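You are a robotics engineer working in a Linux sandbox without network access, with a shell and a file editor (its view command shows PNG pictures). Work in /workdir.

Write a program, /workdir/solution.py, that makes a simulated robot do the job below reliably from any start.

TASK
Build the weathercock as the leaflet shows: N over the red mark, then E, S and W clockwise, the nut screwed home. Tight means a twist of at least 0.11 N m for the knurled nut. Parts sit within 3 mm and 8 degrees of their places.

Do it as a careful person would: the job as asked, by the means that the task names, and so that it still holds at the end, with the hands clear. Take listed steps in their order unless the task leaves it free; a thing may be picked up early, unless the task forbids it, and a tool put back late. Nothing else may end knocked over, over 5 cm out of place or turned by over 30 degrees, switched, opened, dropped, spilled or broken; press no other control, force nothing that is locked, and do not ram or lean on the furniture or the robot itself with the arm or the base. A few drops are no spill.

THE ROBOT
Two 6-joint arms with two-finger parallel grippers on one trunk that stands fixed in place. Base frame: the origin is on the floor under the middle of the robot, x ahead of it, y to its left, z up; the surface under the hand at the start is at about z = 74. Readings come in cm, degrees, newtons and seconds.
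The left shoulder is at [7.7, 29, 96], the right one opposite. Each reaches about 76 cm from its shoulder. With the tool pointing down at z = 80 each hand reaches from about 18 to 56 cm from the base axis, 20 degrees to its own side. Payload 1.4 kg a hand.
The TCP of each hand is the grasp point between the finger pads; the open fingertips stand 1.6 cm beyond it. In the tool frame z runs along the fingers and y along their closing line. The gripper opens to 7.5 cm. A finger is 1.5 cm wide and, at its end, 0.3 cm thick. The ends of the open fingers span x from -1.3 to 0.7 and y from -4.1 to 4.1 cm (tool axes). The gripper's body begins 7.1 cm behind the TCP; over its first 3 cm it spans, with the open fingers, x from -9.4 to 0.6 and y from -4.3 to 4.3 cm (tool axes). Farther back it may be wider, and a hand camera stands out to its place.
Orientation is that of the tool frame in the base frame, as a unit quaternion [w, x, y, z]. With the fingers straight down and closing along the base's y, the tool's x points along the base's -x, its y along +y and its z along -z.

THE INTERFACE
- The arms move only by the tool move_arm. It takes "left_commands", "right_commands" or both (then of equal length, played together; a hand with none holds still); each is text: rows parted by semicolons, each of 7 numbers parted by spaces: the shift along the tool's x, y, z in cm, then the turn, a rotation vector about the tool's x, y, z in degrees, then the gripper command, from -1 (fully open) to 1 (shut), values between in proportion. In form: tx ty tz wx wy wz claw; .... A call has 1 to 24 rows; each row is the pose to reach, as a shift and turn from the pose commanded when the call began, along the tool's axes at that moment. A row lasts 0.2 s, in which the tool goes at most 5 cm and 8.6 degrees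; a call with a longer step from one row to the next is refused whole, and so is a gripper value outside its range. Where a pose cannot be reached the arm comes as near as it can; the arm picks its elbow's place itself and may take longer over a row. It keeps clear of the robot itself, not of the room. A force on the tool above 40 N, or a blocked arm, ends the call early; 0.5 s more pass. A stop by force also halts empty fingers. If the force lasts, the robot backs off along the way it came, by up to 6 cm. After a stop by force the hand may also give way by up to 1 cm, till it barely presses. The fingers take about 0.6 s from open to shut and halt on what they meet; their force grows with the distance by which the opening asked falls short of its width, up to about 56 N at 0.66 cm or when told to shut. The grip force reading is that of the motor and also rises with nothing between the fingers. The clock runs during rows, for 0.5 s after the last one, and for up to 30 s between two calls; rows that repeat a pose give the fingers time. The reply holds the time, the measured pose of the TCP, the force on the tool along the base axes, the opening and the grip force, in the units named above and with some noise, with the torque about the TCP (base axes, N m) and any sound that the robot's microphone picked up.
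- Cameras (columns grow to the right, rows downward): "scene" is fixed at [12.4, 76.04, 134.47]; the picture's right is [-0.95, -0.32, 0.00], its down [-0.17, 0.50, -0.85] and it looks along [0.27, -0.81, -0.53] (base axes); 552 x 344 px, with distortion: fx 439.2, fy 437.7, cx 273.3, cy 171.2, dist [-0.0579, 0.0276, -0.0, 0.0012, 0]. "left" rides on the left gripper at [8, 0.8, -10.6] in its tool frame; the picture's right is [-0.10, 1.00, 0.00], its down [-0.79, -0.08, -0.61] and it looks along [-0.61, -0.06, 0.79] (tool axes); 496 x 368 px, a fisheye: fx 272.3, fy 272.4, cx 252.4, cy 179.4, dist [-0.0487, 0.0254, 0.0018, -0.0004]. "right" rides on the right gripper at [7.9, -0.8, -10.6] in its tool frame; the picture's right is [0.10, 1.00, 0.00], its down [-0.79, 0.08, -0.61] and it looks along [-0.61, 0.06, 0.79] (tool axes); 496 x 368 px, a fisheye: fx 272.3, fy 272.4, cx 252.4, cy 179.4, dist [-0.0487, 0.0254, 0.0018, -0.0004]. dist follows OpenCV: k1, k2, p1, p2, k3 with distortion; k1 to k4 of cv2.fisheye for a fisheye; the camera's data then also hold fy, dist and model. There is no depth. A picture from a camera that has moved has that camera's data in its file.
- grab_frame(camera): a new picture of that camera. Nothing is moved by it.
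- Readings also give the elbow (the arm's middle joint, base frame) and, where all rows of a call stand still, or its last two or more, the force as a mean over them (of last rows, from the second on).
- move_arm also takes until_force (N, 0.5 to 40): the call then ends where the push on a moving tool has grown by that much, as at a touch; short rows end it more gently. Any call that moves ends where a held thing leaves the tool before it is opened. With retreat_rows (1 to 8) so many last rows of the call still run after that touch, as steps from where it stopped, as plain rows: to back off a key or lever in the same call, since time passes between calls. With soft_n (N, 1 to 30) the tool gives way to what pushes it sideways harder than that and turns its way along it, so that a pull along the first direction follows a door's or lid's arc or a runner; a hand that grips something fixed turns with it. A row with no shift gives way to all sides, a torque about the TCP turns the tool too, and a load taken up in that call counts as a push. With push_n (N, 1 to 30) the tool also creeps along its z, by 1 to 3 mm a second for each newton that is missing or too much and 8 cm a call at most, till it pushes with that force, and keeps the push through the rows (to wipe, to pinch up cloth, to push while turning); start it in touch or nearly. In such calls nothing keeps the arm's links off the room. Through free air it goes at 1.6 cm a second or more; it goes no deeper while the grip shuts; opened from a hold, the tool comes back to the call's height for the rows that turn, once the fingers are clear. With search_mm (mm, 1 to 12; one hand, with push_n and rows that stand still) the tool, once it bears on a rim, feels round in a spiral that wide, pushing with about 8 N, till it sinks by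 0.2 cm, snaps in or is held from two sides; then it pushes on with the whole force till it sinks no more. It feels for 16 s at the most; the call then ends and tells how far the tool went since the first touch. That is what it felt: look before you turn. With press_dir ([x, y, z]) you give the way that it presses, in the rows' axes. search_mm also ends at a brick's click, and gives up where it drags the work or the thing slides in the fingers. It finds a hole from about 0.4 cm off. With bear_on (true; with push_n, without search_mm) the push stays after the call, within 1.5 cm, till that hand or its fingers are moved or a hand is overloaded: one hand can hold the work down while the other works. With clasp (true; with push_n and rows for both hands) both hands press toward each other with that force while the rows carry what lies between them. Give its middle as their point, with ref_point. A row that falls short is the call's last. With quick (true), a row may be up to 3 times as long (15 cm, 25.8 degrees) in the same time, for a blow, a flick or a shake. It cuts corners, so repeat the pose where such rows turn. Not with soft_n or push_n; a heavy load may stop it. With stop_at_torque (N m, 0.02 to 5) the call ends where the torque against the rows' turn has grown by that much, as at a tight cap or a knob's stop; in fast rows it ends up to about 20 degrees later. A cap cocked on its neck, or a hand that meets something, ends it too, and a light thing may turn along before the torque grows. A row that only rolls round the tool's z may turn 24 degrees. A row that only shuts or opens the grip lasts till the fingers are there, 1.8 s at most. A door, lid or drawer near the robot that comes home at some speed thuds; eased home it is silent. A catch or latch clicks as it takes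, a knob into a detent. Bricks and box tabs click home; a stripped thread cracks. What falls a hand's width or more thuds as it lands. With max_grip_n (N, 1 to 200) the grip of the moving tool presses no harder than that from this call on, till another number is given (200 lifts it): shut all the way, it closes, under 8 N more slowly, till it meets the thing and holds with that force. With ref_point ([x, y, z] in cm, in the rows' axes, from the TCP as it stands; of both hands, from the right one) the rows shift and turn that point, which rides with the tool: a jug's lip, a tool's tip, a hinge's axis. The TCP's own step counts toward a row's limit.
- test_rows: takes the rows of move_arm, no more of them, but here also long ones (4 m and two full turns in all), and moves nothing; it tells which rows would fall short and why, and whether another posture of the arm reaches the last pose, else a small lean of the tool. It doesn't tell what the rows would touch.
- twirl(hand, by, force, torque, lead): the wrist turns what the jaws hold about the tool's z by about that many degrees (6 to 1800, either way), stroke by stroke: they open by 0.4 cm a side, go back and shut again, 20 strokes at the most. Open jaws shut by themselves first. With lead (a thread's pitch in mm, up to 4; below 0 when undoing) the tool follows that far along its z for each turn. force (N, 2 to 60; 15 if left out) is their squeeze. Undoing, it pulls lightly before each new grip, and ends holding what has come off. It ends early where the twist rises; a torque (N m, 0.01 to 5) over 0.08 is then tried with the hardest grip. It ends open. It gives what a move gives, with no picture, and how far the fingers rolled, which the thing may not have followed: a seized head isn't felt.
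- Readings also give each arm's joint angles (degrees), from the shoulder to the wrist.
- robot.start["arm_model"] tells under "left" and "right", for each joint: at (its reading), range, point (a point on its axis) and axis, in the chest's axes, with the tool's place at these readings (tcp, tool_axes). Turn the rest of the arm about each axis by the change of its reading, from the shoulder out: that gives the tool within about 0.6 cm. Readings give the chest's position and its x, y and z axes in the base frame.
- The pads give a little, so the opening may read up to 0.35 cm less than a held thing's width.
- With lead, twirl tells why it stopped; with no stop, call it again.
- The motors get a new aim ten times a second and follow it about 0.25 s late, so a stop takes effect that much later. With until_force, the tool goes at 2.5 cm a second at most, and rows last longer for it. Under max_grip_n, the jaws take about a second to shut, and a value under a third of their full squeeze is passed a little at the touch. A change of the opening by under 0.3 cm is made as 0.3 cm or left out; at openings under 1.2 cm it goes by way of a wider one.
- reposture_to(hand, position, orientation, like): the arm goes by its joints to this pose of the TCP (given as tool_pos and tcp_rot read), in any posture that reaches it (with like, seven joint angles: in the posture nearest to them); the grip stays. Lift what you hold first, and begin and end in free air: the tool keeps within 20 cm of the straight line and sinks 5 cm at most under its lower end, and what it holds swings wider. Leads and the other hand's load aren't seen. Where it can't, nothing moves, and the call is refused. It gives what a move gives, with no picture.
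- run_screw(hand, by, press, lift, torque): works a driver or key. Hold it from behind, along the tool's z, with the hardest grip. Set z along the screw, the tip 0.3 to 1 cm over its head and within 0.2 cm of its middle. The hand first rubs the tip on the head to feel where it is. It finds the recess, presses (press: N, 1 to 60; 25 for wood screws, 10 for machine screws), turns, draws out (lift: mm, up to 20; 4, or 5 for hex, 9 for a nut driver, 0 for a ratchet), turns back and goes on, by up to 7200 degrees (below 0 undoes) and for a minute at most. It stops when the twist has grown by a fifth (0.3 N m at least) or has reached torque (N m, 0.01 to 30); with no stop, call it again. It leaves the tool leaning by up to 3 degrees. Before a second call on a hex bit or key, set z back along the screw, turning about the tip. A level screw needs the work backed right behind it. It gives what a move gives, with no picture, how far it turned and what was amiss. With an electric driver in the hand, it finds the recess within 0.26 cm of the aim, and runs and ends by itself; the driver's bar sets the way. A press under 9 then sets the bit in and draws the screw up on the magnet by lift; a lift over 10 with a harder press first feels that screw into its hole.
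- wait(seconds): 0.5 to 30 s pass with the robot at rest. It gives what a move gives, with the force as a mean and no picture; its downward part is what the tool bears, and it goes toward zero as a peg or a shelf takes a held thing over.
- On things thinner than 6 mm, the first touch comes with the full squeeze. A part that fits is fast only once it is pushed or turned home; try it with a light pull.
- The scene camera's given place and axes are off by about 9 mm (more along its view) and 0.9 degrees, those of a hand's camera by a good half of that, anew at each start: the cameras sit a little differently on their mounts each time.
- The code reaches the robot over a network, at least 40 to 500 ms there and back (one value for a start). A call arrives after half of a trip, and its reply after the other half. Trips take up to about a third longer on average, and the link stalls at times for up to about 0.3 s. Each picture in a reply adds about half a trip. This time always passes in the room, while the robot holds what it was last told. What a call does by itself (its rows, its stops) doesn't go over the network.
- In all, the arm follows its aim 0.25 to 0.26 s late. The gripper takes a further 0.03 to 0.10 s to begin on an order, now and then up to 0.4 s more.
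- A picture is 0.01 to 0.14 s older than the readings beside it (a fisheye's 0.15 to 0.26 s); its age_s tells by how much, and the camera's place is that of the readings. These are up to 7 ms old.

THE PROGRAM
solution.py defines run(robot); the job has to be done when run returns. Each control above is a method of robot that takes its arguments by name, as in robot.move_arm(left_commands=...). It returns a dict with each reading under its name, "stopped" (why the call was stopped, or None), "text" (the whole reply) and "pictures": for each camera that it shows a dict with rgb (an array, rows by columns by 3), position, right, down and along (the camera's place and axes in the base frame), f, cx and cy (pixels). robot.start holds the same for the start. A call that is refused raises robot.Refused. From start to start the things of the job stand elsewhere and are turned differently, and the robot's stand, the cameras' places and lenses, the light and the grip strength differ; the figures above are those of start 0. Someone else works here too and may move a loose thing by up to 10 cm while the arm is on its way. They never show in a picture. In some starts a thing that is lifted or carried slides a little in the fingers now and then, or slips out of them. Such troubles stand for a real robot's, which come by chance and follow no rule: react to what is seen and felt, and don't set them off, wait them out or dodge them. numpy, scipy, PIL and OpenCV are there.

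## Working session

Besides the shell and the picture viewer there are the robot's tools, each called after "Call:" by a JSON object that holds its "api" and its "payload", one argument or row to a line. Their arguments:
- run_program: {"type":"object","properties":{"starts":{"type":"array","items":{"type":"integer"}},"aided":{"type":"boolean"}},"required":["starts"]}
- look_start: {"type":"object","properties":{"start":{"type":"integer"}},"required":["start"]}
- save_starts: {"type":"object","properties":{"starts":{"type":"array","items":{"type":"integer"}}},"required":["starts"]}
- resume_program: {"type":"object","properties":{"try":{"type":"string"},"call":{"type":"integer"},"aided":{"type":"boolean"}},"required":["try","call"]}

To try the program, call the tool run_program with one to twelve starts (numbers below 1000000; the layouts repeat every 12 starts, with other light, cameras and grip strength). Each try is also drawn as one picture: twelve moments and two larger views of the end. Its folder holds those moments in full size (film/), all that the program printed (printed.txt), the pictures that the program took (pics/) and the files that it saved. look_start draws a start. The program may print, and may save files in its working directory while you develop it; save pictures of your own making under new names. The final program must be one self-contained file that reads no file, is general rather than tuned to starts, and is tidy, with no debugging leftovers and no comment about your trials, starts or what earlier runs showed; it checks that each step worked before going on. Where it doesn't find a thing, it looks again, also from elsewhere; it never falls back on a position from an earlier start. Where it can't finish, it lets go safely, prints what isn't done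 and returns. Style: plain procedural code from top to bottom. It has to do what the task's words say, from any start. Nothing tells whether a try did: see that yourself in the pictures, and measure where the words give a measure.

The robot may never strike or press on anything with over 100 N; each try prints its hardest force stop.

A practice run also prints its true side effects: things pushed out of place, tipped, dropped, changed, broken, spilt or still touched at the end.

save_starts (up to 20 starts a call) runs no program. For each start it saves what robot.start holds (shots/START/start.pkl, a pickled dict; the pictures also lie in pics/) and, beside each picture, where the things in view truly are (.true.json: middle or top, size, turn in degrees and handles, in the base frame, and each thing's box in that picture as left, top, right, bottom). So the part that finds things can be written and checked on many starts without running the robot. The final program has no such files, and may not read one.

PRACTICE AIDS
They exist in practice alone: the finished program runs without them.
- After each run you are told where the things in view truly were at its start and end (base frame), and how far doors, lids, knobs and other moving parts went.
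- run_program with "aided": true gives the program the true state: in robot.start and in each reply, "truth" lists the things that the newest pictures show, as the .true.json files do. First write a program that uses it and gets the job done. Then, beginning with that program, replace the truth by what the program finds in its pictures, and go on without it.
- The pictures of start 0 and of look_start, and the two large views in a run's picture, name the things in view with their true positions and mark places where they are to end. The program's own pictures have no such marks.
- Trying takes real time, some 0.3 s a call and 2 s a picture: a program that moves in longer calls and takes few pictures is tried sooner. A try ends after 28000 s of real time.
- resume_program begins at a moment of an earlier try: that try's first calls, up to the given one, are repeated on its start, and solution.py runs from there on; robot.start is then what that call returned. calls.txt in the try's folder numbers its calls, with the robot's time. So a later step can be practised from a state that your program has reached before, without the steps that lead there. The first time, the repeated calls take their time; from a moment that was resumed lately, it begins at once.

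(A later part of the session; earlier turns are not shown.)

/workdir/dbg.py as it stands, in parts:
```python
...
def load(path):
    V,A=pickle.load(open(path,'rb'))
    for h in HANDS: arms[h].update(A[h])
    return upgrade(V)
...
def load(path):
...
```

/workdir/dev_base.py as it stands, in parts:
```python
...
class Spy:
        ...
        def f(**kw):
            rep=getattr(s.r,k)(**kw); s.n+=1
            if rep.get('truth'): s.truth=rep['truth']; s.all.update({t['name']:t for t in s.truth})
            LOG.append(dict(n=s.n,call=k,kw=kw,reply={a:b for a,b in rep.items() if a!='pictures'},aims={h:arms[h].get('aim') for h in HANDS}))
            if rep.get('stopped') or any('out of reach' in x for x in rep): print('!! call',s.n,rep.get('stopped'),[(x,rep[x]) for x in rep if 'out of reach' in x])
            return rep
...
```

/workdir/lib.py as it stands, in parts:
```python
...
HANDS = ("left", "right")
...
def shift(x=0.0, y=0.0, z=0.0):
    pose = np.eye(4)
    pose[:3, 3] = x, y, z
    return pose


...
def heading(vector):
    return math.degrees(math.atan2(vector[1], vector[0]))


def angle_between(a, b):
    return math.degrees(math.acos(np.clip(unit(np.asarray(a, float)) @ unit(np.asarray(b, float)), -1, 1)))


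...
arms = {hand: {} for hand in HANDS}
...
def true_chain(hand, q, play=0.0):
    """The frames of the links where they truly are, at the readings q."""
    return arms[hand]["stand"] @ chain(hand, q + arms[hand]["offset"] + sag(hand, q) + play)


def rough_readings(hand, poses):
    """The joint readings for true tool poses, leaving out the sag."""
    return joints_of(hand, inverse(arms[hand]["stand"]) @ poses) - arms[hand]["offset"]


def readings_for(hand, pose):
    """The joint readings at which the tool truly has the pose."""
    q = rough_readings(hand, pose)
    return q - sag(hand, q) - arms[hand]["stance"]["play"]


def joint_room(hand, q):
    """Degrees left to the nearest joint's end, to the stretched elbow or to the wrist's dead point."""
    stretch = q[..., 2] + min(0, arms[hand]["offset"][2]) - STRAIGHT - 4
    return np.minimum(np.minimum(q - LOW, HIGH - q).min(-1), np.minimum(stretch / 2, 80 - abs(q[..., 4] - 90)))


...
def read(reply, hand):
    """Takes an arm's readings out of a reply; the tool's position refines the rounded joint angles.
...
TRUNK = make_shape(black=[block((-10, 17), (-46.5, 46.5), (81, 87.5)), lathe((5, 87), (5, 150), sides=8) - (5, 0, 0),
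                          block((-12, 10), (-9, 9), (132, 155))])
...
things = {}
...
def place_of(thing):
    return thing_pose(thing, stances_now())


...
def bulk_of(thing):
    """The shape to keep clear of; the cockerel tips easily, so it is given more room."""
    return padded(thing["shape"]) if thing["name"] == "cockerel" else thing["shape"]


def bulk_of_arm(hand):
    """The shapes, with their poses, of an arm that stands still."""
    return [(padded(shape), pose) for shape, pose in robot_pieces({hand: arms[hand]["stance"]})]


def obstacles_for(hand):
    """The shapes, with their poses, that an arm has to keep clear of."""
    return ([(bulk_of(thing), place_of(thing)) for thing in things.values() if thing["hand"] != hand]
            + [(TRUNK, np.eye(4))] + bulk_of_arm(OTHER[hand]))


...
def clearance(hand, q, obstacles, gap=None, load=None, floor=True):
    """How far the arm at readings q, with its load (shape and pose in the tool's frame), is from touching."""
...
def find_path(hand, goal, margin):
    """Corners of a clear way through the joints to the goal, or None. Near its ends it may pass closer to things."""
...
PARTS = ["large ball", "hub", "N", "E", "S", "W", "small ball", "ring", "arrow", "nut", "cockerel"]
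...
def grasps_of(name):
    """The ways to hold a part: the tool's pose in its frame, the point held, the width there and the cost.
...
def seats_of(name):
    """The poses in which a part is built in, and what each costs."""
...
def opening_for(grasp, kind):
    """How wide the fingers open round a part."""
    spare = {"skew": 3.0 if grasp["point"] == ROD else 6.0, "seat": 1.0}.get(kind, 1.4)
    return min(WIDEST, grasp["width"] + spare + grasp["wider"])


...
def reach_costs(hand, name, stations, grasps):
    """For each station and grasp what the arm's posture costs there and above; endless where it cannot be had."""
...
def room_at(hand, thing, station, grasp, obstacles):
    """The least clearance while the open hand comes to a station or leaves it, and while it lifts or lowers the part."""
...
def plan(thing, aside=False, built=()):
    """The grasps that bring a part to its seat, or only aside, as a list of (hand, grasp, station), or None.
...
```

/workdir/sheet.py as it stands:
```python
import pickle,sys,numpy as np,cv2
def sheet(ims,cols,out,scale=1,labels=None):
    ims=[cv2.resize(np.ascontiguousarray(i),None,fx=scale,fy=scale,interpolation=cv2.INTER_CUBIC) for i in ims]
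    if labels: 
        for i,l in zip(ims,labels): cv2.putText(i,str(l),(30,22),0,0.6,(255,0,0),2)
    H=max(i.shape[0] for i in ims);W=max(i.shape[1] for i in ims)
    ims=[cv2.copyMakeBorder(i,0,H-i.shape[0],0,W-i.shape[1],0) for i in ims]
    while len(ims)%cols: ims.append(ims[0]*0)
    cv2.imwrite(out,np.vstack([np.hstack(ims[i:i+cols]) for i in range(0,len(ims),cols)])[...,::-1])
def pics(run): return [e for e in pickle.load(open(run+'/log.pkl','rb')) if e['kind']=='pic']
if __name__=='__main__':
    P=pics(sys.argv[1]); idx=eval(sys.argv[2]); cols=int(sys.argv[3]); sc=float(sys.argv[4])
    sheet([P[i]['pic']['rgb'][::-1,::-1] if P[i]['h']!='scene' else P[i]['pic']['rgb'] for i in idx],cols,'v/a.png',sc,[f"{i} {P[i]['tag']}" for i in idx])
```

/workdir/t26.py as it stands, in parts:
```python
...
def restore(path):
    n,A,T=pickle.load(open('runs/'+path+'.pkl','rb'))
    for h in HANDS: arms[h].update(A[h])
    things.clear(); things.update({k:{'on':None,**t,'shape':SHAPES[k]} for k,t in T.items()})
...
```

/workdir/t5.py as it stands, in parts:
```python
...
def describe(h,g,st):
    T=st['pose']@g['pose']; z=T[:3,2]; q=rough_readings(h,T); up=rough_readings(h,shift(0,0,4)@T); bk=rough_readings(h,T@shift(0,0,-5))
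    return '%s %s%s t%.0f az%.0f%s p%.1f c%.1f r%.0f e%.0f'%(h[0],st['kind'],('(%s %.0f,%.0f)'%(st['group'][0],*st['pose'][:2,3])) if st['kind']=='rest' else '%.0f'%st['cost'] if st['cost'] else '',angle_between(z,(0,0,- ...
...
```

```bash
cd /workdir && sed -n 60,169p src/d_shapes.py
```

```text
            "material": np.array([material for material, group in pieces.items() for _ in group]),
            "planes": np.vstack(planes), "first": np.cumsum([0] + [len(group) for group in planes[:-1]]),
            "edges": np.vstack(edges), "edge piece": np.repeat(np.arange(len(edges)), [len(group) for group in edges])}


def bore(width, *heights, sides=16):
    """The dark mouths of a hole along z."""
    radius = width / 2 * (math.sqrt(2) if sides == 4 else 1)
    return [lathe((radius, z - 0.02), (radius, z + 0.02), sides=sides) for z in heights]


def outside(shape, points):
    """About how far points, in the shape's frame, lie outside it."""
    beyond = shape["planes"][:, :3] @ points.T + shape["planes"][:, 3:]
    return np.maximum.reduceat(beyond, shape["first"]).min(0)


def skin(shape):
    """Points spread over the shape's surface."""
    if "skin" not in shape:
        step, points = np.clip(shape["radius"] / 20, 0.3, 1.0), []
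        for piece in shape["pieces"]:
            for a, b, c in piece[ConvexHull(piece).simplices]:
                count = math.ceil(1.5 * max(length(a - b), length(b - c), length(c - a)) / step)
                u, v = np.array(np.triu_indices(count + 1))[:, :, None] / count
                points.append(a * u + b * (v - u) + c * (1 - v))
        points = np.vstack(points)
        shape["skin"] = points[np.unique((points / step).round(), axis=0, return_index=True)[1]]
    return shape["skin"]


SOCKET_OUT = 3.08
LETTERS = {"N": [[(-1.1, -1.5), (-1.1, 1.5), (1.1, -1.5), (1.1, 1.5)]],
           "E": [[(1.1, 1.5), (-1.1, 1.5), (-1.1, -1.5), (1.1, -1.5)], [(-1.1, 0), (0.55, 0)]],
           "S": [[(1.1, 1.15), (0.66, 1.5), (-0.66, 1.5), (-1.1, 1.15), (-1.1, 0.45), (-0.66, 0), (0.66, 0),
                  (1.1, -0.45), (1.1, -1.15), (0.66, -1.5), (-0.66, -1.5), (-1.1, -1.15)]],
           "W": [[(-1.35, 1.5), (-0.67, -1.5), (0, 0.75), (0.67, -1.5), (1.35, 1.5)]]}
SHAPES = {
    "foot": make_shape(
        black=[lathe((7.5, 0), (7.5, 1.1), sides=40), lathe((2.45, 1.1), (1.45, 2.4))],
        steel=[square((1.1, 2.4), (1.1, 9.4), (0.7, 10.0)), lathe((0.365, 9.9), (0.365, 17.3), sides=12),
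               lathe((0.315, 17.3), (0.315, 19.2), (0.03, 19.6), sides=12)],
        red=[np.array([(x, y, z) for x, y in ((-7.2, 0), (-5.9, 1.15), (-5.9, -1.15)) for z in (0.7, 1.13)])]),
    "large ball": make_shape(copper=[ball(2.67, 4.6)], hole=bore(1.6, 0, 4.6)),
    "hub": make_shape(
        gold=[lathe((4.3, 0), (4.3, 1.6), sides=32), lathe((1.3, 1.6), (1.3, 3.0))],
        hole=bore(1.13, 0, 3.0, sides=4) + [carry(turn("z", a) @ shift(SOCKET_OUT), bore(0.98, 1.6, sides=4)[0])
                                           for a in (0, 90, 180, 270)]),
    "small ball": make_shape(copper=[ball(1.87, 3.2)], hole=bore(0.8, 0, 3.2)),
    "ring": make_shape(steel=[lathe((1.2, 0), (1.2, 0.78))], white=[lathe((1.2, 0.78), (1.2, 0.8))], hole=bore(0.8, 0, 0.8)),
    "arrow": make_shape(
        black=[lathe((1.2, 0), (1.2, 2.4))] + [block((s * 1.15, s * 7.4), (-0.275, 0.275), (0.925, 1.475)) for s in (-1, 1)],
        gold=[plate(0.4, (6.8, 0.08), (6.8, 2.32), (10.2, 1.2))]
        + [plate(0.4, (-5.15, 1.2), (-6.2, z), (-10.2, z), (-9.2, 1.2)) for z in (0, 2.4)],
        hole=bore(0.8, 0, 2.4)),
    "nut": make_shape(gold=[lathe((1.4, 0), (1.4, 1.2))], hole=bore(0.8, 0, 1.2)),
    "cockerel": make_shape(
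        copper=[lathe((1.56, 0), (1.56, 1.8), (0.58, 2.45))] + [plate(1.0, *part) for part in (
            [(-0.5, 2.4), (0.5, 2.4), (1.0, 3.7), (-1.0, 3.7)],
            [(-1.0, 3.65), (1.0, 3.6), (2.0, 4.05), (2.75, 4.7), (3.0, 5.5), (3.1, 6.8), (0.4, 6.85), (-1.2, 6.6), (-3.0, 4.9)],
            [(1.3, 6.8), (3.1, 6.8), (3.7, 7.6), (3.7, 8.8), (2.9, 9.4), (2.1, 8.5)],
            [(2.1, 8.5), (3.4, 9.0), (3.2, 10.0), (2.4, 10.25), (1.8, 9.7)],
            [(3.6, 8.4), (4.35, 8.6), (3.6, 8.85)],
            [(-1.0, 6.6), (-1.55, 7.9), (-2.4, 8.8), (-3.4, 9.0), (-4.4, 8.5), (-5.2, 7.4), (-5.65, 5.8), (-3.5, 4.2),
             (-2.9, 4.9)])],
        hole=bore(0.8, 0)),
    "rack": make_shape(wood=[block((-10, 10), (-3.3, 0.7), (0, 2.4)), block((-10, 10), (2.3, 3.3), (0, 2.9)),
                             block((-10, 10), (0.7, 2.3), (0, 0.6))]),
    "leaflet": make_shape(white=[plate(43, (0, 0.3), (18, 26.6), (18.3, 26.4), (0.4, 0))],
                          stand=[plate(30, (3, 0), (12, 13), (19, 0))]),
    "unknown": make_shape(white=[block((17, 100), (-70, 70), (0, 11)), block((44, 100), (-25, 35), (0, 19.7)),
                                 plate(70, (69, 0), (88, 27), (100, 0))]),
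}
for letter, lines in LETTERS.items():
    SHAPES[letter] = make_shape(
        black=[square((1.6, 0), (1.6, 1.6)), square((0.8, -1.6), (1.0, -1.4), (1.0, 0)),
               block((0.8, 5.55), (-0.275, 0.275), (0.525, 1.075))],
        gold=strokes(*lines))

FINGER = [block((-0.45, 0.62), (0, 0.22), [1.58]), block((-1.8, 0.6), (0, 0.45), [0]),
          block((-4.7, 0.55), (0.1, 1.5), [-3]),
          np.vstack([block([-9.3], (0.2, 2.3), [-5.2]), block((-9.3, 0.5), (0.2, 2.4), (-5.5, -6.9))])]
PALM = [block((-9.7, 0.9), (-4.6, 4.6), (-8.9, -5.9)), block((-9.7, -7), (-3.5, 3.5), (-11.3, -8.6)),
        lathe((3.4, -8.6), (3.4, -20), sides=8) - (4.4, 0, 0), block((-1.5, 8), (-1.2, 1.2), (-13.2, -11.6)),
        carry(shift(8.8, 0, -12.3) @ turn("y", -37.5), block((-1.5, 1.5), (-2.4, 2.4), (-1.5, 1.15)))]
PALM_SHAPE = make_shape(black=PALM)
LINKS = {1: make_shape(black=[lathe((4.2, -3), (4.2, 30), sides=8)]),
         2: make_shape(black=[block((-9.5, 3.5), (-3.5, 3.5), (-3.5, 6)), block((-9.5, -2.5), (-3.5, 3.5), (6, 27.5))]),
         3: make_shape(black=[block((-9, 3.5), (-3.5, 3.5), (-2, 10.9))])}
TRUNK = make_shape(black=[block((-10, 17), (-46.5, 46.5), (81, 87.5)), lathe((5, 87), (5, 150), sides=8) - (5, 0, 0),
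                          block((-12, 10), (-9, 9), (132, 155))])
grippers = {}


def finger_pieces(gap):
    return [(np.vstack(FINGER[k:k + 2]) + (0, gap / 2, 0)) * (1, s, 1) for k in range(3) for s in (-1, 1)]


def fingers_shape(gap):
    return make_shape(black=finger_pieces(gap)[:4])


def gripper(gap):
    """The gripper's shape in the tool's frame."""
    gap = round(max(0.0, gap) * 20) / 20
    if gap not in grippers:
        grippers[gap] = make_shape(black=PALM + finger_pieces(gap))
    return grippers[gap]
```

```bash
cd /workdir && cat t26.py; cat t5.py; ls runs/030_start17 runs/030_start19 | tr '\n' ' '; python3 - <<'E'
import cv2,numpy as np,glob
d='/workdir/runs/030_start13/pics/'
fs=sorted(glob.glob(d+'*.png'),key=lambda f:int(f.split('/')[-1].split('_')[0]))
print([f.split('/')[-1] for f in fs][84:104])
E
```

```text
from dbg import *
def restore(path):
    n,A,T=pickle.load(open('runs/'+path+'.pkl','rb'))
    for h in HANDS: arms[h].update(A[h])
    things.clear(); things.update({k:{'on':None,**t,'shape':SHAPES[k]} for k,t in T.items()})
if __name__=='__main__':
  restore('028_start10/cp_898')
  L=pickle.load(open('runs/028_start10/log.pkl','rb'))
  for e in L:
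    if e['n'] in (902,903):
        base=chain('left',e['aims']['left'])[6]
        for row in e['kw']['left_commands'].split(';'):
            r=np.array(row.split(),float); q=joints_of('left',base@twist(r[:6]))-arms['left']['bias']
            c=things['cockerel']; T=true_chain('left',q)[6]
            print(e['n'],q.round(0),T[:3,3],'%.2f'%clearance('left',q,[(c['shape'],c['pose'])],2.4,floor=False),end=' | ' if 0 else '\n')
  print(c['pose'][:3,3],arms['left']['bias'], arms['left']['flex'])
from dbg import *
import lib,sys,time
def describe(h,g,st):
    T=st['pose']@g['pose']; z=T[:3,2]; q=rough_readings(h,T); up=rough_readings(h,shift(0,0,4)@T); bk=rough_readings(h,T@shift(0,0,-5))
    return '%s %s%s t%.0f az%.0f%s p%.1f c%.1f r%.0f e%.0f'%(h[0],st['kind'],('(%s %.0f,%.0f)'%(st['group'][0],*st['pose'][:2,3])) if st['kind']=='rest' else '%.0f'%st['cost'] if st['cost'] else '',angle_between(z,(0,0,-1)),heading(z),'^' if T[2,0]>.1 else '',g['point'][0] or g['point'][2],g['cost'],joint_room(h,q),min(q[2],up[2],bk[2])-STRAIGHT)
if __name__=='__main__':
  order=eval(sys.argv[2]) if len(sys.argv)>2 else PARTS
  for s in eval(sys.argv[1]):
    V=load(cal_path(s)); things.clear(); things.update({n:new_thing(n,T) for n,T in pickle.load(open(f'v/found{s}.pkl','rb')).items()})
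    print('layout',s)
    for n in order:
        t0=time.time(); p=plan(things[n])
        print('  %-5s %2.0fs'%(n[:5],time.time()-t0),' > '.join(describe(*x) for x in p) if p else 'NONE',flush=True)
        things[n]["pose"]=p[-1][2]["pose"] if p else seats_of(n)[0][0]
runs/030_start17: calls.txt cp_126.pkl cp_163.pkl cp_194.pkl cp_204.pkl cp_213.pkl cp_219.pkl cp_229.pkl cp_251.pkl cp_271.pkl cp_293.pkl cp_298.pkl cp_84.pkl cp_94.pkl film film.png pics printed.txt solution.py  runs/030_start19: cp_100.pkl cp_132.pkl cp_147.pkl cp_179.pkl cp_194.pkl cp_204.pkl cp_217.pkl cp_242.pkl cp_251.pkl cp_263.pkl cp_277.pkl cp_299.pkl cp_313.pkl cp_323.pkl cp_340.pkl cp_363.pkl cp_378.pkl cp_388.pkl cp_401.pkl cp_410.pkl cp_85.pkl pics printed.txt solution.py ['381_left.png', '387_left.png', '388_right.png', '396_left.png', '397_right.png', '401_left.png', '402_right.png', '409_left.png', '411_left.png', '417_left.png', '421_left.png', '427_left.png', '434_right.png', '436_right.png', '445_left.png', '448_left.png', '451_left.png', '455_left.png', '458_left.png', '462_left.png']
```

```bash
cd /workdir && python3 - <<'E'
import cv2,numpy as np
d='runs/030_start13/pics/'
ims=[cv2.imread(d+f) for f in ['421_left.png','427_left.png','434_right.png','436_right.png']]
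cv2.imwrite('v/a.png',np.vstack([np.hstack(ims[:2]),np.hstack(ims[2:])]))
E
cat > t40.py <<'E'
from t26 import *
from t5 import describe
import time
restore('030_start17/cp_251')
for n,t in things.items(): print(n,place_of(t)[:3,3].round(1),round(heading(place_of(t)[:3,0])),t['on'])
for skip in [None,'W','cockerel','rack','S','ring','nut']:
    keep=things.pop(skip) if skip else None
    t0=time.time(); p=plan(things['E']); print(skip,'%.0fs'%(time.time()-t0),p and ' > '.join(describe(*x) for x in p),flush=True)
    if skip: things[skip]=keep
E
python3 t40.py
```

```text
foot [57.8 15.2 73.9] -3 None
leaflet [76.7 17.5 74. ] 1 None
rack [56.4 44.6 74. ] -1 None
large ball [57.8 15.2 76.3] 17 foot
hub [57.8 15.2 80.9] -94 foot
N [54.7 15.4 82.6] 176 hub
E [ 28.9 -17.5  74.8] 113 None
S [78.  41.9 74.8] -159 None
W [56.3 26.8 74.8] 69 None
small ball [34.2  2.9 74. ] -4 None
ring [47.8 -0.3 74. ] -1 None
arrow [ 45.9 -25.   74. ] -163 None
nut [42.2 -3.7 74. ] 0 None
cockerel [60.4 -3.3 74. ] -131 None
None 6s None
W 2s None
cockerel 2s None
rack 2s None
S 2s None
ring 2s None
nut 2s None
```

View /workdir/v/a.png

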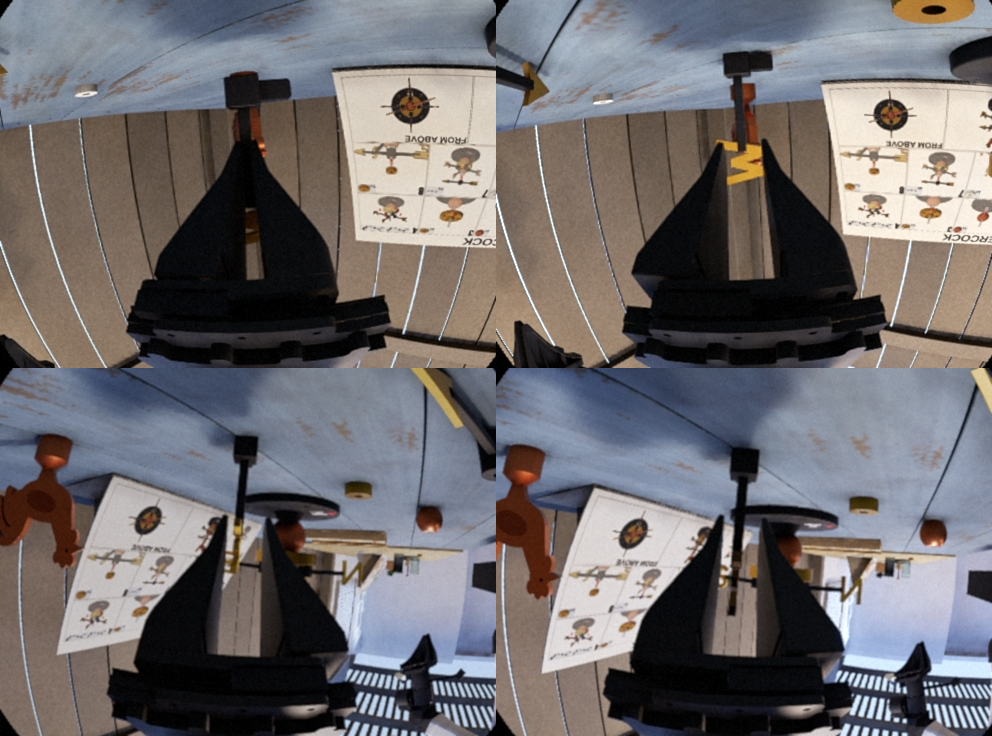

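```bash
cd /workdir && cat > t41.py <<'E'
from t26 import *
from t5 import describe
import time,collections,sys
restore(sys.argv[1]); name=sys.argv[2]
thing=things[name]
seat={"kind": "seat", "group": "goal", "pose": seats_of(name)[0][0], "cost": 0}
grasps=grasps_of(name)
obs={k:(bulk_of(o),place_of(o)) for k,o in things.items() if k!=name}; obs['trunk']=(TRUNK,np.eye(4))
for h in HANDS:
    c=reach_costs(h,name,[seat],grasps)[0]
    ks=np.flatnonzero(c<np.inf); print(h,len(ks),'of',len(grasps))
    n=0
    for k in ks[np.argsort(c[ks])]:
        r=room_at(h,thing,seat,grasps[k],list(obs.values()))
        block=[key for key,o in obs.items() if room_at(h,thing,seat,grasps[k],[o])<0.1] if r<0.1 else ''
        key=(tuple(block),grasps[k]['point'],round(heading((seat['pose']@grasps[k]['pose'])[:3,2])/30))
        seen=globals().setdefault('seen',collections.Counter()); seen[h,key]+=1
        if seen[h,key]<=1 and len(block)<=2: print('  ',describe(h,grasps[k],seat),grasps[k]['point'],'c%.1f room %.2f'%(c[k],r),block)
E
timeout 500 python3 t41.py 030_start17/cp_251 E
```

```text
left 45 of 3648
   l seat t64 az-4 p1.5 c8.0 r50 e102 (0, -0.45, 1.5) c9.3 room 0.16 
   l seat t56 az-4 p1.5 c8.0 r46 e93 (0, -0.45, 1.5) c9.3 room -1.00 ['foot']
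   l seat t52 az-4 p1.5 c8.0 r45 e90 (0, 0.45, 1.5) c9.3 room -1.00 ['foot']
   l seat t76 az-4 p0.8 c8.0 r25 e115 (0, 0.76, 0.8) c9.6 room -1.00 ['N']
   l seat t80 az-4 p1.5 c8.0 r20 e113 (0, -0.45, 1.5) c9.8 room -1.00 ['N']
   l seat t80 az-4 p0.8 c8.0 r16 e116 (0, 0.76, 0.8) c10.2 room -1.00 ['hub', 'N']
right 315 of 3648
   r seat t90 az44 p3.0 c1.0 r17 e38 (3.0, 0, 0.8) c6.2 room -1.00 ['hub', 'N']
   r seat t90 az48 p3.0 c1.2 r19 e43 (3.0, 0, 0.8) c6.2 room -1.00 ['hub', 'N']
   r seat t90 az32 p2.2 c1.3 r16 e36 (2.2, 0, 0.8) c6.4 room -1.00 ['hub', 'N']
   r seat t90 az32 p3.0 c1.8 r13 e31 (3.0, 0, 0.8) c6.8 room -1.00 ['N']
   r seat t90 az52 p4.0 c2.7 r18 e40 (4.0, 0, 0.8) c7.0 room -1.00 ['hub', 'N']
   r seat t90 az44 p4.0 c2.7 r16 e36 (4.0, 0, 0.8) c7.1 room -1.00 ['hub', 'N']
   r seat t90 az40 p4.0 c2.7 r14 e32 (4.0, 0, 0.8) c7.2 room -1.00 ['N']
   r seat t90 az12 p4.0 c3.3 r15 e36 (4.0, 0, 0.8) c7.4 room -1.00 ['hub', 'N']
   r seat t90 az20 p0.0 c3.0 r13 e30 (0, 0, 0) c7.6 room -1.00 ['hub', 'N']
   r seat t90 az8 p3.0 c4.0 r16 e37 (3.0, 0, 0.8) c7.7 room -1.00 ['hub', 'N']
   r seat t90 az24 p2.2 c3.5 r10 e24 (2.2, 0, 0.8) c12.3 room -1.00 ['N']
   r seat t84 az86 p0.8 c3.0 r9 e23 (0, 0, 0.8) c12.8 room -1.00 ['hub', 'N']
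   r seat t84 az-4 p0.8 c8.0 r6 e16 (0, 0.76, 0.8) c27.8 room -1.00 ['N']
   r seat t90 az-0 p4.0 c5.5 r5 e15 (4.0, 0, 0.8) c28.8 room -1.00 ['N']
```

```bash
cd /workdir && cat > t42.py <<'E'
from t26 import *
from t5 import describe
import time,collections,sys
restore(sys.argv[1])
built=PARTS[:6]
for n in built[2:]:
    things[n].update(pose=seats_of(n)[0][0],on=None)
for name in sys.argv[2]:
  print('=====',name)
  thing=things[name]
  seat={"kind": "seat", "group": "goal", "pose": seats_of(name)[0][0], "cost": 0}
  grasps=grasps_of(name)
  obs={k:(bulk_of(o),place_of(o)) for k,o in things.items() if k!=name}; obs['trunk']=(TRUNK,np.eye(4))
  for h in HANDS:
    c=reach_costs(h,name,[seat],grasps)[0]
    ks=np.flatnonzero(c<np.inf); print(h,len(ks),'of',len(grasps))
    seen=collections.Counter()
    for k in ks[np.argsort(c[ks])]:
        if room_at(h,thing,seat,grasps[k],[obs['foot'],obs['hub'],obs['large ball']])<0.1: continue
        block=[key for key,o in obs.items() if room_at(h,thing,seat,grasps[k],[o])<0.1]
        key=(tuple(block),grasps[k]['point'],round(heading((seat['pose']@grasps[k]['pose'])[:3,2])/45))
        seen[h,key]+=1
        if seen[h,key]<=1: print('  ',describe(h,grasps[k],seat),grasps[k]['point'],'c%.1f'%c[k],block)
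E
timeout 550 python3 t42.py 030_start17/cp_251 NESW; python3 - <<'E'
import json
for i in range(12):
    for c in ['scene','left','right']:
        f=[t for t in json.load(open(f'/workdir/shots/{i}/pics/000_{c}.true.json'))['things'] if 'foot' in t['name']]
        if f: print(i,f[0]['centre'][:2],f[0]['yaw'],end='; '); break
E
```

```text
===== N
left 194 of 3647
   l seat t56 az-4 p0.8 c0.8 r50 e101 (0, 0, 0.8) c5.6 []
   l seat t48 az-4 p3.0 c4.0 r49 e99 (3.0, 0, 0.8) c7.3 []
   l seat t90 az30 p2.2 c1.3 r8 e91 (2.2, 0, 0.8) c8.0 []
   l seat t24 az-94^ p0.8 c8.0 r16 e25 (0, -0.76, 0.8) c13.4 []
   l seat t32 az-94^ p1.5 c8.0 r16 e25 (0, -0.45, 1.5) c14.2 ['E']
   l seat t28 az-94^ p1.5 c8.0 r16 e24 (0, -0.45, 1.5) c14.4 []
right 320 of 3647
   r seat t90 az94 p2.2 c0.5 r21 e62 (2.2, 0, 0.8) c6.0 ['W', 'cockerel']
   r seat t90 az94 p2.2 c0.7 r20 e63 (2.2, 0, 0.8) c6.2 ['cockerel']
   r seat t90 az94 p3.0 c1.0 r19 e64 (3.0, 0, 0.8) c6.4 ['W', 'cockerel']
   r seat t90 az94 p3.0 c1.2 r18 e66 (3.0, 0, 0.8) c6.5 ['cockerel']
   r seat t90 az70 p3.0 c1.2 r22 e61 (3.0, 0, 0.8) c6.6 ['W']
   r seat t90 az66 p3.0 c1.0 r20 e64 (3.0, 0, 0.8) c6.6 ['W']
   r seat t90 az82 p4.0 c2.7 r23 e50 (4.0, 0, 0.8) c7.0 ['W']
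   r seat t90 az86 p4.0 c3.3 r20 e44 (4.0, 0, 0.8) c7.3 ['W', 'cockerel']
   r seat t90 az58 p3.0 c1.0 r16 e70 (3.0, 0, 0.8) c7.4 []
   r seat t90 az66 p4.0 c2.5 r18 e67 (4.0, 0, 0.8) c7.6 ['W']
   r seat t72 az-4 p3.0 c4.0 r19 e41 (3.0, 0, 0.8) c7.7 []
   r seat t90 az94 p4.0 c3.3 r16 e70 (4.0, 0, 0.8) c7.8 ['cockerel']
   r seat t90 az66 p2.2 c3.5 r19 e65 (2.2, 0, 0.8) c7.9 ['W']
   r seat t90 az62 p4.0 c2.5 r16 e70 (4.0, 0, 0.8) c8.1 []
   r seat t90 az10 p2.2 c3.5 r13 e77 (2.2, 0, 0.8) c8.9 []
   r seat t68 az-4 p0.8 c0.8 r12 e25 (0, 0, 0.8) c9.2 []
   r seat t80 az86 p0.8 c8.0 r24 e53 (0, 0.76, 0.8) c9.5 ['W']
   r seat t84 az86 p1.5 c8.0 r24 e52 (0, -0.45, 1.5) c9.5 ['W']
   r seat t76 az86 p1.5 c8.0 r21 e45 (0, -0.45, 1.5) c9.6 []
===== E
left 45 of 3648
   l seat t64 az-4 p1.5 c8.0 r50 e102 (0, -0.45, 1.5) c9.3 []
   l seat t76 az-4 p0.8 c8.0 r25 e115 (0, 0.76, 0.8) c9.6 ['N']
right 315 of 3648
   r seat t90 az32 p3.0 c1.8 r13 e31 (3.0, 0, 0.8) c6.8 ['N']
   r seat t90 az40 p4.0 c2.7 r14 e32 (4.0, 0, 0.8) c7.2 ['N']
   r seat t90 az24 p2.2 c3.5 r10 e24 (2.2, 0, 0.8) c12.3 ['N']
   r seat t84 az-4 p0.8 c8.0 r6 e16 (0, 0.76, 0.8) c27.8 ['N']
   r seat t90 az-0 p4.0 c5.5 r5 e15 (4.0, 0, 0.8) c28.8 ['N']
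===== S
left 267 of 3637
   l seat t90 az-62 p3.0 c1.0 r16 e52 (3.0, 0, 0.8) c6.6 ['E']
   l seat t68 az-4 p0.8 c3.0 r47 e96 (0, 0, 0.8) c6.8 ['N', 'E', 'W']
   l seat t90 az-54 p4.0 c2.5 r25 e58 (4.0, 0, 0.8) c6.9 ['E']
   l seat t90 az-66 p2.2 c3.5 r10 e50 (2.2, 0, 0.8) c9.1 ['E']
   l seat t90 az38 p4.0 c5.5 r10 e38 (4.0, 0, 0.8) c10.0 ['W', 'cockerel']
right 314 of 3637
   r seat t90 az50 p3.0 c1.8 r13 e31 (3.0, 0, 0.8) c6.9 ['W', 'cockerel']
   r seat t90 az42 p4.0 c2.7 r14 e32 (4.0, 0, 0.8) c7.2 ['W', 'cockerel']
   r seat t90 az58 p2.2 c3.5 r9 e23 (2.2, 0, 0.8) c12.6 ['W', 'cockerel']
   r seat t84 az86 p0.8 c8.0 r6 e16 (0, -0.76, 0.8) c26.9 ['W', 'cockerel']
===== W
left 88 of 3623
   l seat t90 az20 p2.2 c1.3 r17 e78 (2.2, 0, 0.8) c6.6 []
   l seat t90 az32 p3.0 c1.0 r9 e90 (3.0, 0, 0.8) c7.8 []
   l seat t90 az12 p3.0 c1.8 r12 e84 (3.0, 0, 0.8) c7.8 []
   l seat t90 az24 p2.2 c3.5 r16 e75 (2.2, 0, 0.8) c7.9 []
   l seat t68 az-4 p1.5 c8.0 r48 e100 (0, 0.45, 1.5) c9.3 []
   l seat t56 az-4 p1.5 c8.0 r45 e90 (0, -0.45, 1.5) c9.3 []
   l seat t76 az-4 p0.8 c8.0 r29 e110 (0, -0.76, 0.8) c9.5 ['N']
   l seat t84 az-4 p1.5 c8.0 r15 e110 (0, 0.45, 1.5) c10.4 ['N']
right 316 of 3623
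   r seat t90 az-8 p2.2 c0.5 r20 e65 (2.2, 0, 0.8) c6.1 []
   r seat t90 az-12 p2.2 c0.5 r17 e62 (2.2, 0, 0.8) c6.2 ['N']
   r seat t90 az-8 p3.0 c1.0 r19 e68 (3.0, 0, 0.8) c6.4 []
   r seat t90 az-12 p3.0 c1.0 r18 e64 (3.0, 0, 0.8) c6.5 ['N']
   r seat t90 az4 p4.0 c2.5 r25 e55 (4.0, 0, 0.8) c6.9 ['N']
   r seat t90 az24 p3.0 c1.0 r17 e70 (3.0, 0, 0.8) c7.3 []
   r seat t72 az86 p0.8 c3.0 r16 e35 (0, 0, 0.8) c7.3 ['cockerel']
   r seat t76 az86 p3.0 c4.0 r22 e47 (3.0, 0, 0.8) c7.6 ['cockerel']
   r seat t90 az20 p4.0 c2.5 r17 e70 (4.0, 0, 0.8) c7.9 []
   r seat t90 az24 p4.0 c2.5 r15 e73 (4.0, 0, 0.8) c8.6 []
   r seat t90 az24 p2.2 c3.5 r16 e72 (2.2, 0, 0.8) c8.7 ['N']
   r seat t76 az-4 p0.8 c8.0 r23 e49 (0, -0.76, 0.8) c9.6 ['N']
   r seat t80 az-4 p1.5 c8.0 r22 e49 (0, 0.45, 1.5) c9.6 []
   r seat t84 az-4 p1.5 c8.0 r23 e52 (0, 0.45, 1.5) c9.6 ['N']
0 [54.0, -4.0] -90.0; 1 [54.0, 1.0] -90.0; 2 [54.0, 1.0] -90.0; 4 [54.0, -4.0] -90.0; 5 [59.0, 16.0] -90.0; 6 [54.0, 11.0] -90.0; 8 [54.0, 1.0] -90.0; 9 [54.0, 11.0] -90.0; 10 [54.0, 1.0] -90.0; 11 [54.0, 11.0] -90.0; 
```

```bash
cd /workdir && cat > t43.py <<'E'
from t26 import *
from t5 import describe
import time,collections,sys
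restore(sys.argv[1]); name='E'; h='left'
thing=things[name]
seat={"kind": "seat", "group": "goal", "pose": seats_of(name)[0][0], "cost": 0}
obs={k:(bulk_of(o),place_of(o)) for k,o in things.items() if k!=name}
print(arms[h]['offset'])
out=[]
for g in grasps_of(name):
    T=seat['pose']@g['pose']
    if T[2,2]>0.1: continue
    qs=[rough_readings(h,X) for X in (T,shift(0,0,3.6)@T,T@shift(0,0,-5))]
    r=[joint_room(h,q) for q in qs]
    if min(r[:2])>-8: out.append((min(r[:2]),r,g,qs[0]))
out.sort(key=lambda x:-x[0]); seen=collections.Counter()
for m,r,g,q in out:
    key=(g['point'],round(heading((seat['pose']@g['pose'])[:3,2])/15),round(angle_between((seat['pose']@g['pose'])[:3,2],(0,0,-1))/20))
    c=clearance(h,q,list(obs.values()),g['width']+1,floor=False)
    if c<0: continue
    seen[key]+=1
    if seen[key]==1: print(describe(h,g,seat),g['point'],np.round(r),q.round(0),'%.2f'%c)
E
timeout 550 python3 t43.py 030_start17/cp_251 | head -40
```

```text
[ 1.51 -0.46  0.21  1.08  0.36 -2.26]
l seat t64 az-4 p1.5 c8.0 r50 e102 (0, -0.45, 1.5) [50. 49. 47.] [ 14.  34. 117. -35. 100.   8.] 0.16
l seat t52 az-4 p1.5 c8.0 r45 e90 (0, 0.45, 1.5) [45. 43. 49.] [ 13.  33. 107. -12.  98.   9.] 0.02
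l seat t72 az-4 p1.5 c8.0 r37 e109 (0, -0.45, 1.5) [37. 44. 34.] [ 14.  37. 123. -51. 101.   6.] 0.15
l seat t90 az-68 p3.0 c1.0 r4 e93 (3.0, 0, 0.8) [ 4.  4. -2.] [ -9.  66. 107. -83.  14. -88.] 0.39
l seat t90 az-68 p2.2 c0.7 r4 e95 (2.2, 0, 0.8) [ 4.  5. -2.] [ -8.  66. 108. -84.  15. -88.] 0.03
l seat t90 az-64 p3.0 c1.0 r3 e96 (3.0, 0, 0.8) [3. 7. 0.] [ -8.  65. 110. -85.  19. -88.] 0.39
l seat t90 az-72 p0.0 c0.8 r3 e92 (0, 0, 0) [ 3.  3. -4.] [ -6.  68. 106. -84.  13. -88.] 0.25
l seat t90 az-64 p2.2 c0.7 r2 e97 (2.2, 0, 0.8) [ 2.  6. -1.] [ -7.  65. 111. -86.  20. -88.] 0.03
l seat t90 az-68 p4.0 c5.5 r2 e95 (4.0, 0, 0.8) [ 2.  2. -5.] [-11.  66. 108. -84.  12. -88.] 2.06
l seat t90 az-40 p0.0 c3.0 r2 e96 (0, 0, 0) [ 2.  6. -5.] [ -6.  67. 109. -86.  45.  92.] 0.20
l seat t90 az-64 p4.0 c5.5 r2 e98 (4.0, 0, 0.8) [ 2.  6. -0.] [-10.  65. 112. -86.  17. -88.] 2.01
l seat t90 az-36 p2.2 c3.5 r1 e98 (2.2, 0, 0.8) [ 1.  5. -6.] [ -8.  65. 112. -87.  47.  92.] 0.22
l seat t90 az-36 p0.0 c0.2 r1 e97 (0, 0, 0) [ 1.  5. -7.] [ -4.  67. 111. -87.  51.  92.] 0.17
l seat t90 az-64 p0.0 c3.0 r0 e98 (0, 0, 0) [ 0.  4. -3.] [ -5.  66. 111. -88.  22. -88.] 0.34
l seat t90 az-32 p3.0 c4.0 r-1 e101 (3.0, 0, 0.8) [-1.  4. -9.] [ -8.  64. 115. -89.  51.  92.] 0.79
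l seat t90 az-52 p3.0 c1.0 r-3 e104 (3.0, 0, 0.8) [-3.  2. -8.] [ -4.  64. 117. -91.  35. -88.] 0.57
l seat t20 az-94^ p0.8 c0.8 r-2 e-0 (0, 0, 0.8) [-2. -3. -5.] [ 0. 80. 14. 87. 70. 90.] 0.03
l seat t20 az-94^ p3.0 c4.0 r-2 e-0 (3.0, 0, 0.8) [-2. -3. -5.] [-3. 81. 14. 88. 70. 87.] 0.46
l seat t32 az-94^ p0.8 c3.0 r-2 e-0 (0, 0, 0.8) [-2. -3. -6.] [-3. 82. 14. 88. 58. 86.] 0.24
l seat t90 az-52 p4.0 c2.7 r-3 e104 (4.0, 0, 0.8) [-3.  1. -8.] [ -6.  64. 118. -91.  33. -88.] 1.77
l seat t8 az-94^ p3.0 c4.0 r-2 e-0 (3.0, 0, 0.8) [-2. -4. -5.] [ 1. 79. 14. 88. 82. 90.] 0.78
l seat t32 az-94^ p3.0 c4.0 r-2 e-0 (3.0, 0, 0.8) [-2. -4. -6.] [-6. 84. 14. 88. 58. 83.] 0.32
l seat t90 az-52 p2.2 c0.7 r-4 e105 (2.2, 0, 0.8) [-4.  1. -9.] [ -4.  63. 119. -92.  36. -88.] 0.03
l seat t8 az-94^ p0.8 c0.8 r-2 e-0 (0, 0, 0.8) [-2. -4. -6.] [ 4. 78. 14. 88. 81. 93.] 0.03
l seat t0 az107 p3.0 c4.0 r-2 e-0 (3.0, 0, 0.8) [-2. -4. -6.] [ 3. 78. 14. 88. 89. 93.] 1.08
l seat t90 az-20 p2.2 c0.5 r-4 e105 (2.2, 0, 0.8) [ -4.   0. -14.] [ -2.  63. 119. -92.  69.  92.] 0.07
l seat t4 az86 p3.0 c4.0 r-2 e-0 (3.0, 0, 0.8) [-2. -5. -6.] [ 5. 78. 14. 89. 93. 94.] 0.96
l seat t90 az-20 p3.0 c1.2 r-5 e106 (3.0, 0, 0.8) [ -5.  -0. -15.] [ -4.  63. 120. -93.  67.  92.] 0.98
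l seat t0 az107 p0.8 c3.0 r-2 e-0 (0, 0, 0.8) [-2. -5. -7.] [ 7. 77. 14. 90. 89. 96.] 0.22
l seat t90 az-20 p0.0 c0.0 r-5 e105 (0, 0, 0) [ -5.  -1. -16.] [  1.  65. 118. -93.  73.  92.] 0.07
l seat t12 az86 p3.0 c4.0 r-2 e-0 (3.0, 0, 0.8) [-2. -6. -7.] [  7.  78.  14.  90. 101.  97.] 0.24
l seat t4 az86 p0.8 c3.0 r-2 e-0 (0, 0, 0.8) [-2. -6. -7.] [ 8. 77. 14. 90. 93. 98.] 0.11
l seat t52 az-94 p0.8 c0.8 r-2 e-0 (0, 0, 0.8) [ -2.  -6. -10.] [ -1.  81.  14.  90.  38. -93.] 0.03
l seat t90 az-20 p4.0 c5.5 r-6 e107 (4.0, 0, 0.8) [ -6.  -1. -16.] [ -5.  63. 121. -94.  66.  92.] 1.78
l seat t90 az28 p3.0 c4.0 r-7 e109 (3.0, 0, 0.8) [ -7.  -2. -13.] [ 19.  62. 123. -95. 138.  93.] 0.04
l seat t12 az86 p0.8 c3.0 r-4 e-0 (0, 0, 0.8) [-4. -7. -9.] [ 10.  76.  14.  92. 101. 100.] 0.07
l seat t52 az-94^ p3.0 c4.0 r-4 e-0 (3.0, 0, 0.8) [ -4.  -7. -11.] [-9. 89. 14. 92. 39. 74.] 0.34
l seat t90 az-36 p4.0 c2.5 r-8 e109 (4.0, 0, 0.8) [ -8.  -3. -17.] [  1.  63. 123. -96.  56. -88.] 1.43
```

```bash
cd /workdir && cat > t44.py <<'E'
from t26 import *
from t5 import describe
import time,lib
restore('030_start19/cp_410')
for n,t in things.items(): print(n,place_of(t)[:3,3].round(1),round(heading(place_of(t)[:3,0])),t['on'])
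p=plan(things['W']); print([describe(*x) for x in p])
h,g,st=p[0]
goal=readings_for(h,st['pose']@g['pose']@shift(0,0,-5))
obs={k:(bulk_of(o),place_of(o)) for k,o in things.items()}; obs['trunk']=(TRUNK,np.eye(4))
print(arms[h]['q'],goal,arms[h]['gap'],arms[h]['opening'],opening_for(g,'start'),arms['left']['q'])
for q in arms[h]['q'],goal:
    print({k:round(clearance(h,q,[o],floor=False),2) for k,o in obs.items() if clearance(h,q,[o],floor=False)<5},clearance(h,q,obstacles_for(h)),clearance(h,q,bulk_of_arm('left')))
for m in (2.5,2.5,1.25,1.25):
    t0=time.time(); c=find_path(h,goal,m); print(m,time.time()-t0,c and len(c))
E
timeout 550 python3 t44.py
```

```text
foot [54.1  0.2 74. ] 1 None
leaflet [74.3 -2.7 73.9] -2 None
rack [52.7 30.2 74. ] -1 None
large ball [54.1  0.3 76.4] 72 foot
hub [54.1  0.2 80.9] -88 foot
N [51.   0.1 82.6] -178 hub
E [54.1  3.3 82.7] 93 hub
S [57.2  0.3 82.7] 3 hub
W [38.3 -5.6 74.8] -124 None
small ball [ 44.7 -33.1  74. ] -2 None
ring [ 46.1 -26.3  74. ] -1 None
arrow [ 38.  -16.6  74. ] 1 None
nut [ 53.  -34.7  74. ] 0 None
cockerel [ 66.4 -19.2  74. ] 101 None
['r start t34 az54 p3.0 c4.0 r49 e110', 'r seat t56 az92^ p3.0 c4.0 r16 e49']
[ 64.91  44.89  99.46  44.84 130.41 -76.99] [ 32.19  15.97 130.05   2.    76.26 -19.65] 1.86 1.9 1.9 [-35.13 -15.28 110.21  59.99  90.4   -0.1 ]
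{'W': np.float64(1.87), 'trunk': np.float64(0.67)} 0.669068290092028 5.297914576884466
{'W': np.float64(0.61)} 0.609333724091138 6.700173164946975
2.5 15.568573474884033 None
2.5 16.662158250808716 None
1.25 17.9107882976532 None
1.25 15.655754804611206 None
```

```bash
cd /workdir && cat >> t44.py <<'E'
E
python3 - <<'E'
import re
s=open('/workdir/t44.py').read()
s=s[:s.index('for m in (2.5')]+'''
for name,q in (('start',arms[h]['q']),('goal',goal)):
  T=true_chain(h,q)[6]
  for d in ((0,0,2),(0,0,4),(0,0,8),(0,0,12),(2,0,0),(-2,0,0),(0,2,0),(0,-2,0)):
    q2=readings_for(h,shift(*d)@T)
    print(name,d,q2.round(0),{k:round(clearance(h,q2,[o],floor=False),2) for k,o in obs.items() if clearance(h,q2,[o],floor=False)<5},round(clearance(h,q2,[obs['leaflet']],floor=False),2))
'''
open('/workdir/t44b.py','w').write(s)
E
python3 t44b.py | tail -16
```

```text
start (0, 0, 2) [ 65.  42.  99.  48. 130. -77.] {'W': np.float64(1.88), 'trunk': np.float64(2.11)} 8.0
start (0, 0, 4) [ 65.  40.  98.  51. 130. -77.] {'W': np.float64(3.2), 'trunk': np.float64(3.48)} 8.0
start (0, 0, 8) [ 65.  35.  95.  59. 130. -77.] {'trunk': np.float64(3.91)} 8.0
start (0, 0, 12) [ 65.  32.  91.  66. 130. -77.] {'trunk': np.float64(3.54)} 8.0
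start (2, 0, 0) [ 62.  46.  97.  44. 131. -80.] {'N': np.float64(4.87), 'W': np.float64(0.74), 'trunk': np.float64(2.64)} 8.0
start (-2, 0, 0) [ 68.  44. 101.  46. 130. -73.] {'W': np.float64(3.03), 'trunk': np.float64(0.1)} 8.0
start (0, 2, 0) [ 66.  48.  93.  49. 130. -75.] {'W': np.float64(2.73), 'trunk': np.float64(0.69)} 8.0
start (0, -2, 0) [ 64.  42. 106.  41. 131. -79.] {'W': np.float64(1.07), 'trunk': np.float64(0.65)} 8.0
goal (0, 0, 2) [ 32.  13. 128.   7.  76. -20.] {'W': np.float64(0.62)} 8.0
goal (0, 0, 4) [ 32.  10. 126.  12.  76. -20.] {'W': np.float64(1.59)} 8.0
goal (0, 0, 8) [ 32.   6. 121.  21.  76. -20.] {'W': np.float64(4.89)} 8.0
goal (0, 0, 12) [ 32.   3. 114.  31.  76. -20.] {} 8.0
goal (2, 0, 0) [ 30.  19. 126.   4.  75. -21.] {'W': np.float64(-0.13)} 8.0
goal (-2, 0, 0) [ 34.  13. 134.   0.  77. -18.] {'W': np.float64(0.57)} 8.0
goal (0, 2, 0) [ 35.  18. 127.   2.  78. -17.] {'W': np.float64(-0.34)} 8.0
goal (0, -2, 0) [ 29.  14. 132.   2.  75. -22.] {'W': np.float64(1.05)} 8.0
```

```bash
cd /workdir && grep -B8 -A8 rethought runs/030_start17/printed.txt | cut -c1-200; echo; grep -B5 -A8 rethought runs/030_start24/printed.txt | cut -c1-200; cat dbg.py | head -40
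```

```text
CHECKPOINT N 204
  [204] N l rest(back 37,-4) t9 az44 p0.0 c4.8 r28 > r rest(back 37,-4) t21 az41 p3.0 c4.0 r50 > r seat t90 az69 p3.0 c4.0 r20
  [207] in hand 3.14 [ 0.02 -0.02 -0.  ] [1.3 0.6 0. ] s0.85/216 like 0.96 T[35.6, -5.4, 78.5] y-138 t89
  [209] lower [-0.17  0.24  0.02] 0.8 [1.9, -1.0, 3.2]
  [213] lies [-0.04  0.17 -0.01] [-0.   0.  -4.4] s0.34/230 like 0.83 T[35.4, -5.1, 74.6] y-137 t90
CHECKPOINT N 213
  [213] N r start t21 az36 p3.0 c4.0 r50 > r seat t90 az69 p3.0 c4.0 r20
  [219] seen 5.0 [-0.2   0.12 -0.  ] [-0.1 -0.   1. ] s0.44/271 like 0.88 T[35.4, -5.1, 74.6] y-137 t90
  [219] rethought N N 2.21 2.57
CHECKPOINT N 219
  [219] N r start t21 az41 p3.0 c4.0 r50 > r seat t90 az69 p3.0 c4.0 r20
  [221] seen 5.0 [0.05 0.09 0.  ] [-0.   0.   0.1] s0.65/264 like 0.95 T[35.4, -5.1, 74.6] y-137 t90
  [223] seen 2.0 [ 0.01 -0.01 -0.01] [-0.  0. -0.] s0.69/544 like 0.95 T[35.4, -5.1, 74.6] y-137 t90
  [227] off [-0.01 -0.05  0.06 -0.29  0.33 -0.05] gap 0.48 0.5 [-0.01 -0.09  0.05]
  [229] in hand 0.48 [ 0.01 -0.01  0.  ] [0.4 0.1 0.2] s0.93/218 like 0.98 T[35.3, -5.2, 78.4] y-138 t89
CHECKPOINT N 229
  [229] N r seat t91 az69 p3.0 c8.0 r19

  [192] lower [-0.07 -0.08 -0.03] 0.1 [-0.1, 0.8, 2.1]
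  [196] lies [-0.02 -0.06  0.01] [-0.  -0.1  0.4] s0.79/189 like 0.87 T[39.0, 6.6, 74.6] y6 t90
CHECKPOINT N 196
  [196] N r start t54 az98 p1.5 c8.0 r32 > r seat t36 az89^ p1.5 c8.0 r14
  [202] seen 5.0 [-0.05  0.11 -0.01] [-0.   0.  -1.6] s0.83/101 like 0.50 T[39.0, 6.6, 74.6] y6 t90
  [202] rethought N N 1.83 2.02
CHECKPOINT N 202
  [202] N r start t54 az96 p1.5 c8.0 r33 > r seat t36 az89^ p1.5 c8.0 r14
  [204] seen 5.0 [-0.04  0.12 -0.  ] [-0.  -0.   0.7] s0.87/133 like 0.74 T[39.0, 6.6, 74.6] y6 t90
  [206] seen 2.0 [-0.02  0.07 -0.03] [-0.  -0.1 -0.2] s0.83/265 like 0.70 T[39.0, 6.6, 74.6] y6 t90
  [210] off [ 0.04  0.03  0.03 -0.39  0.96  0.37] gap 1.48 1.6 [-0.    0.03  0.02]
  [212] in hand 1.48 [-0.14 -0.02 -0.02] [-1.   0.2 -0.2] s0.87/177 like 0.50 T[39.0, 6.8, 78.6] y5 t90
CHECKPOINT N 212
  [212] N r seat t37 az90^ p1.5 c12.0 r13
from lib import *
import pickle
from sheet import sheet
np.set_printoptions(precision=2,suppress=True,linewidth=200)
def upgrade(V):
    for v in V:
        if 'stances' not in v:
            v['stances']={h:dict(q=v['state'][h][0],gap=v['state'][h][1],play=v['play'] if h==v['hand'] else np.zeros(6)) for h in HANDS}
        v['image']=v['rgb'].astype(np.float32); place_view(v)
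    return V
def load(path):
    V,A=pickle.load(open(path,'rb'))
    for h in HANDS: arms[h].update(A[h])
    return upgrade(V)
def draw(v,traces,centre=None,half=None,size=400,label='',gamma=.7):
    if centre is None: c=np.array([248,184.]); half=248
    else: c=project(v,np.array(centre)); half=half*272/length(v['camera'][:3,3]-centre)
    k=size/2/half; M=np.array([[-k,0,size/2+k*c[0]],[0,-k,size/2+k*c[1]]])
    im=cv2.warpAffine(v['rgb'],M,(size,size),flags=cv2.INTER_CUBIC); im=(255*(im/255.)**gamma).astype(np.uint8)
    for f in traces:
        if f is None or f['view'] is not v: continue
        m,p,_=trace_misses(f); px=project(v,p); ok=(np.exp(-.5*(m/.9)**2)*np.minimum(1,2*f['suits'])).max(1)
        for q,o in zip(px@M[:,:2].T+M[:,2],ok): cv2.circle(im,(int(q[0]*16),int(q[1]*16)),18,(0,255,0) if o>.5 else (255,0,0),-1,cv2.LINE_AA,4)
    cv2.putText(im,label,(4,14),0,.5,(255,0,255)); return im
def wire(v,scene,scale=1.3):
    im=cv2.resize((255*(v['rgb']/255.)**.6).astype(np.uint8),None,fx=scale,fy=scale,interpolation=cv2.INTER_CUBIC)
    for sh,pose in scene:
        eye=carry(inverse(pose),v['camera'][:3,3]); E=sh['edges']; fc=np.einsum('nkd,nd->nk',E[:,2:],eye-E[:,0])>0
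        for a,b in E[fc[:,0]!=fc[:,1],:2]:
            P=carry(pose,np.linspace(a,b,8))
            if carry(inverse(v['camera']),P)[:,2].min()>.5: cv2.polylines(im,[(((project(v,P)+.5)*scale-.5)*16).astype(np.int32)],False,(255,0,0),1,cv2.LINE_AA,4)
    return im[::-1,::-1]
from layouts import layout
GAUGE=shift(-1.0,-.72,0)@about((54,-4,74),turn('z',-.9))
LONG={'large':'large ball','small':'small ball','cock':'cockerel'}
def truth_things(s,gauge=GAUGE):
    out={}
    for n,t in layout(s).items():
        n=LONG.get(n,n); T=gauge@shift(t['centre'][0],t['centre'][1],74)@turn('z',t['yaw'])
        if n in LETTERS: T=T@shift(-3.7,.5,.8)@turn('y',4.3)@turn('x',90)
```

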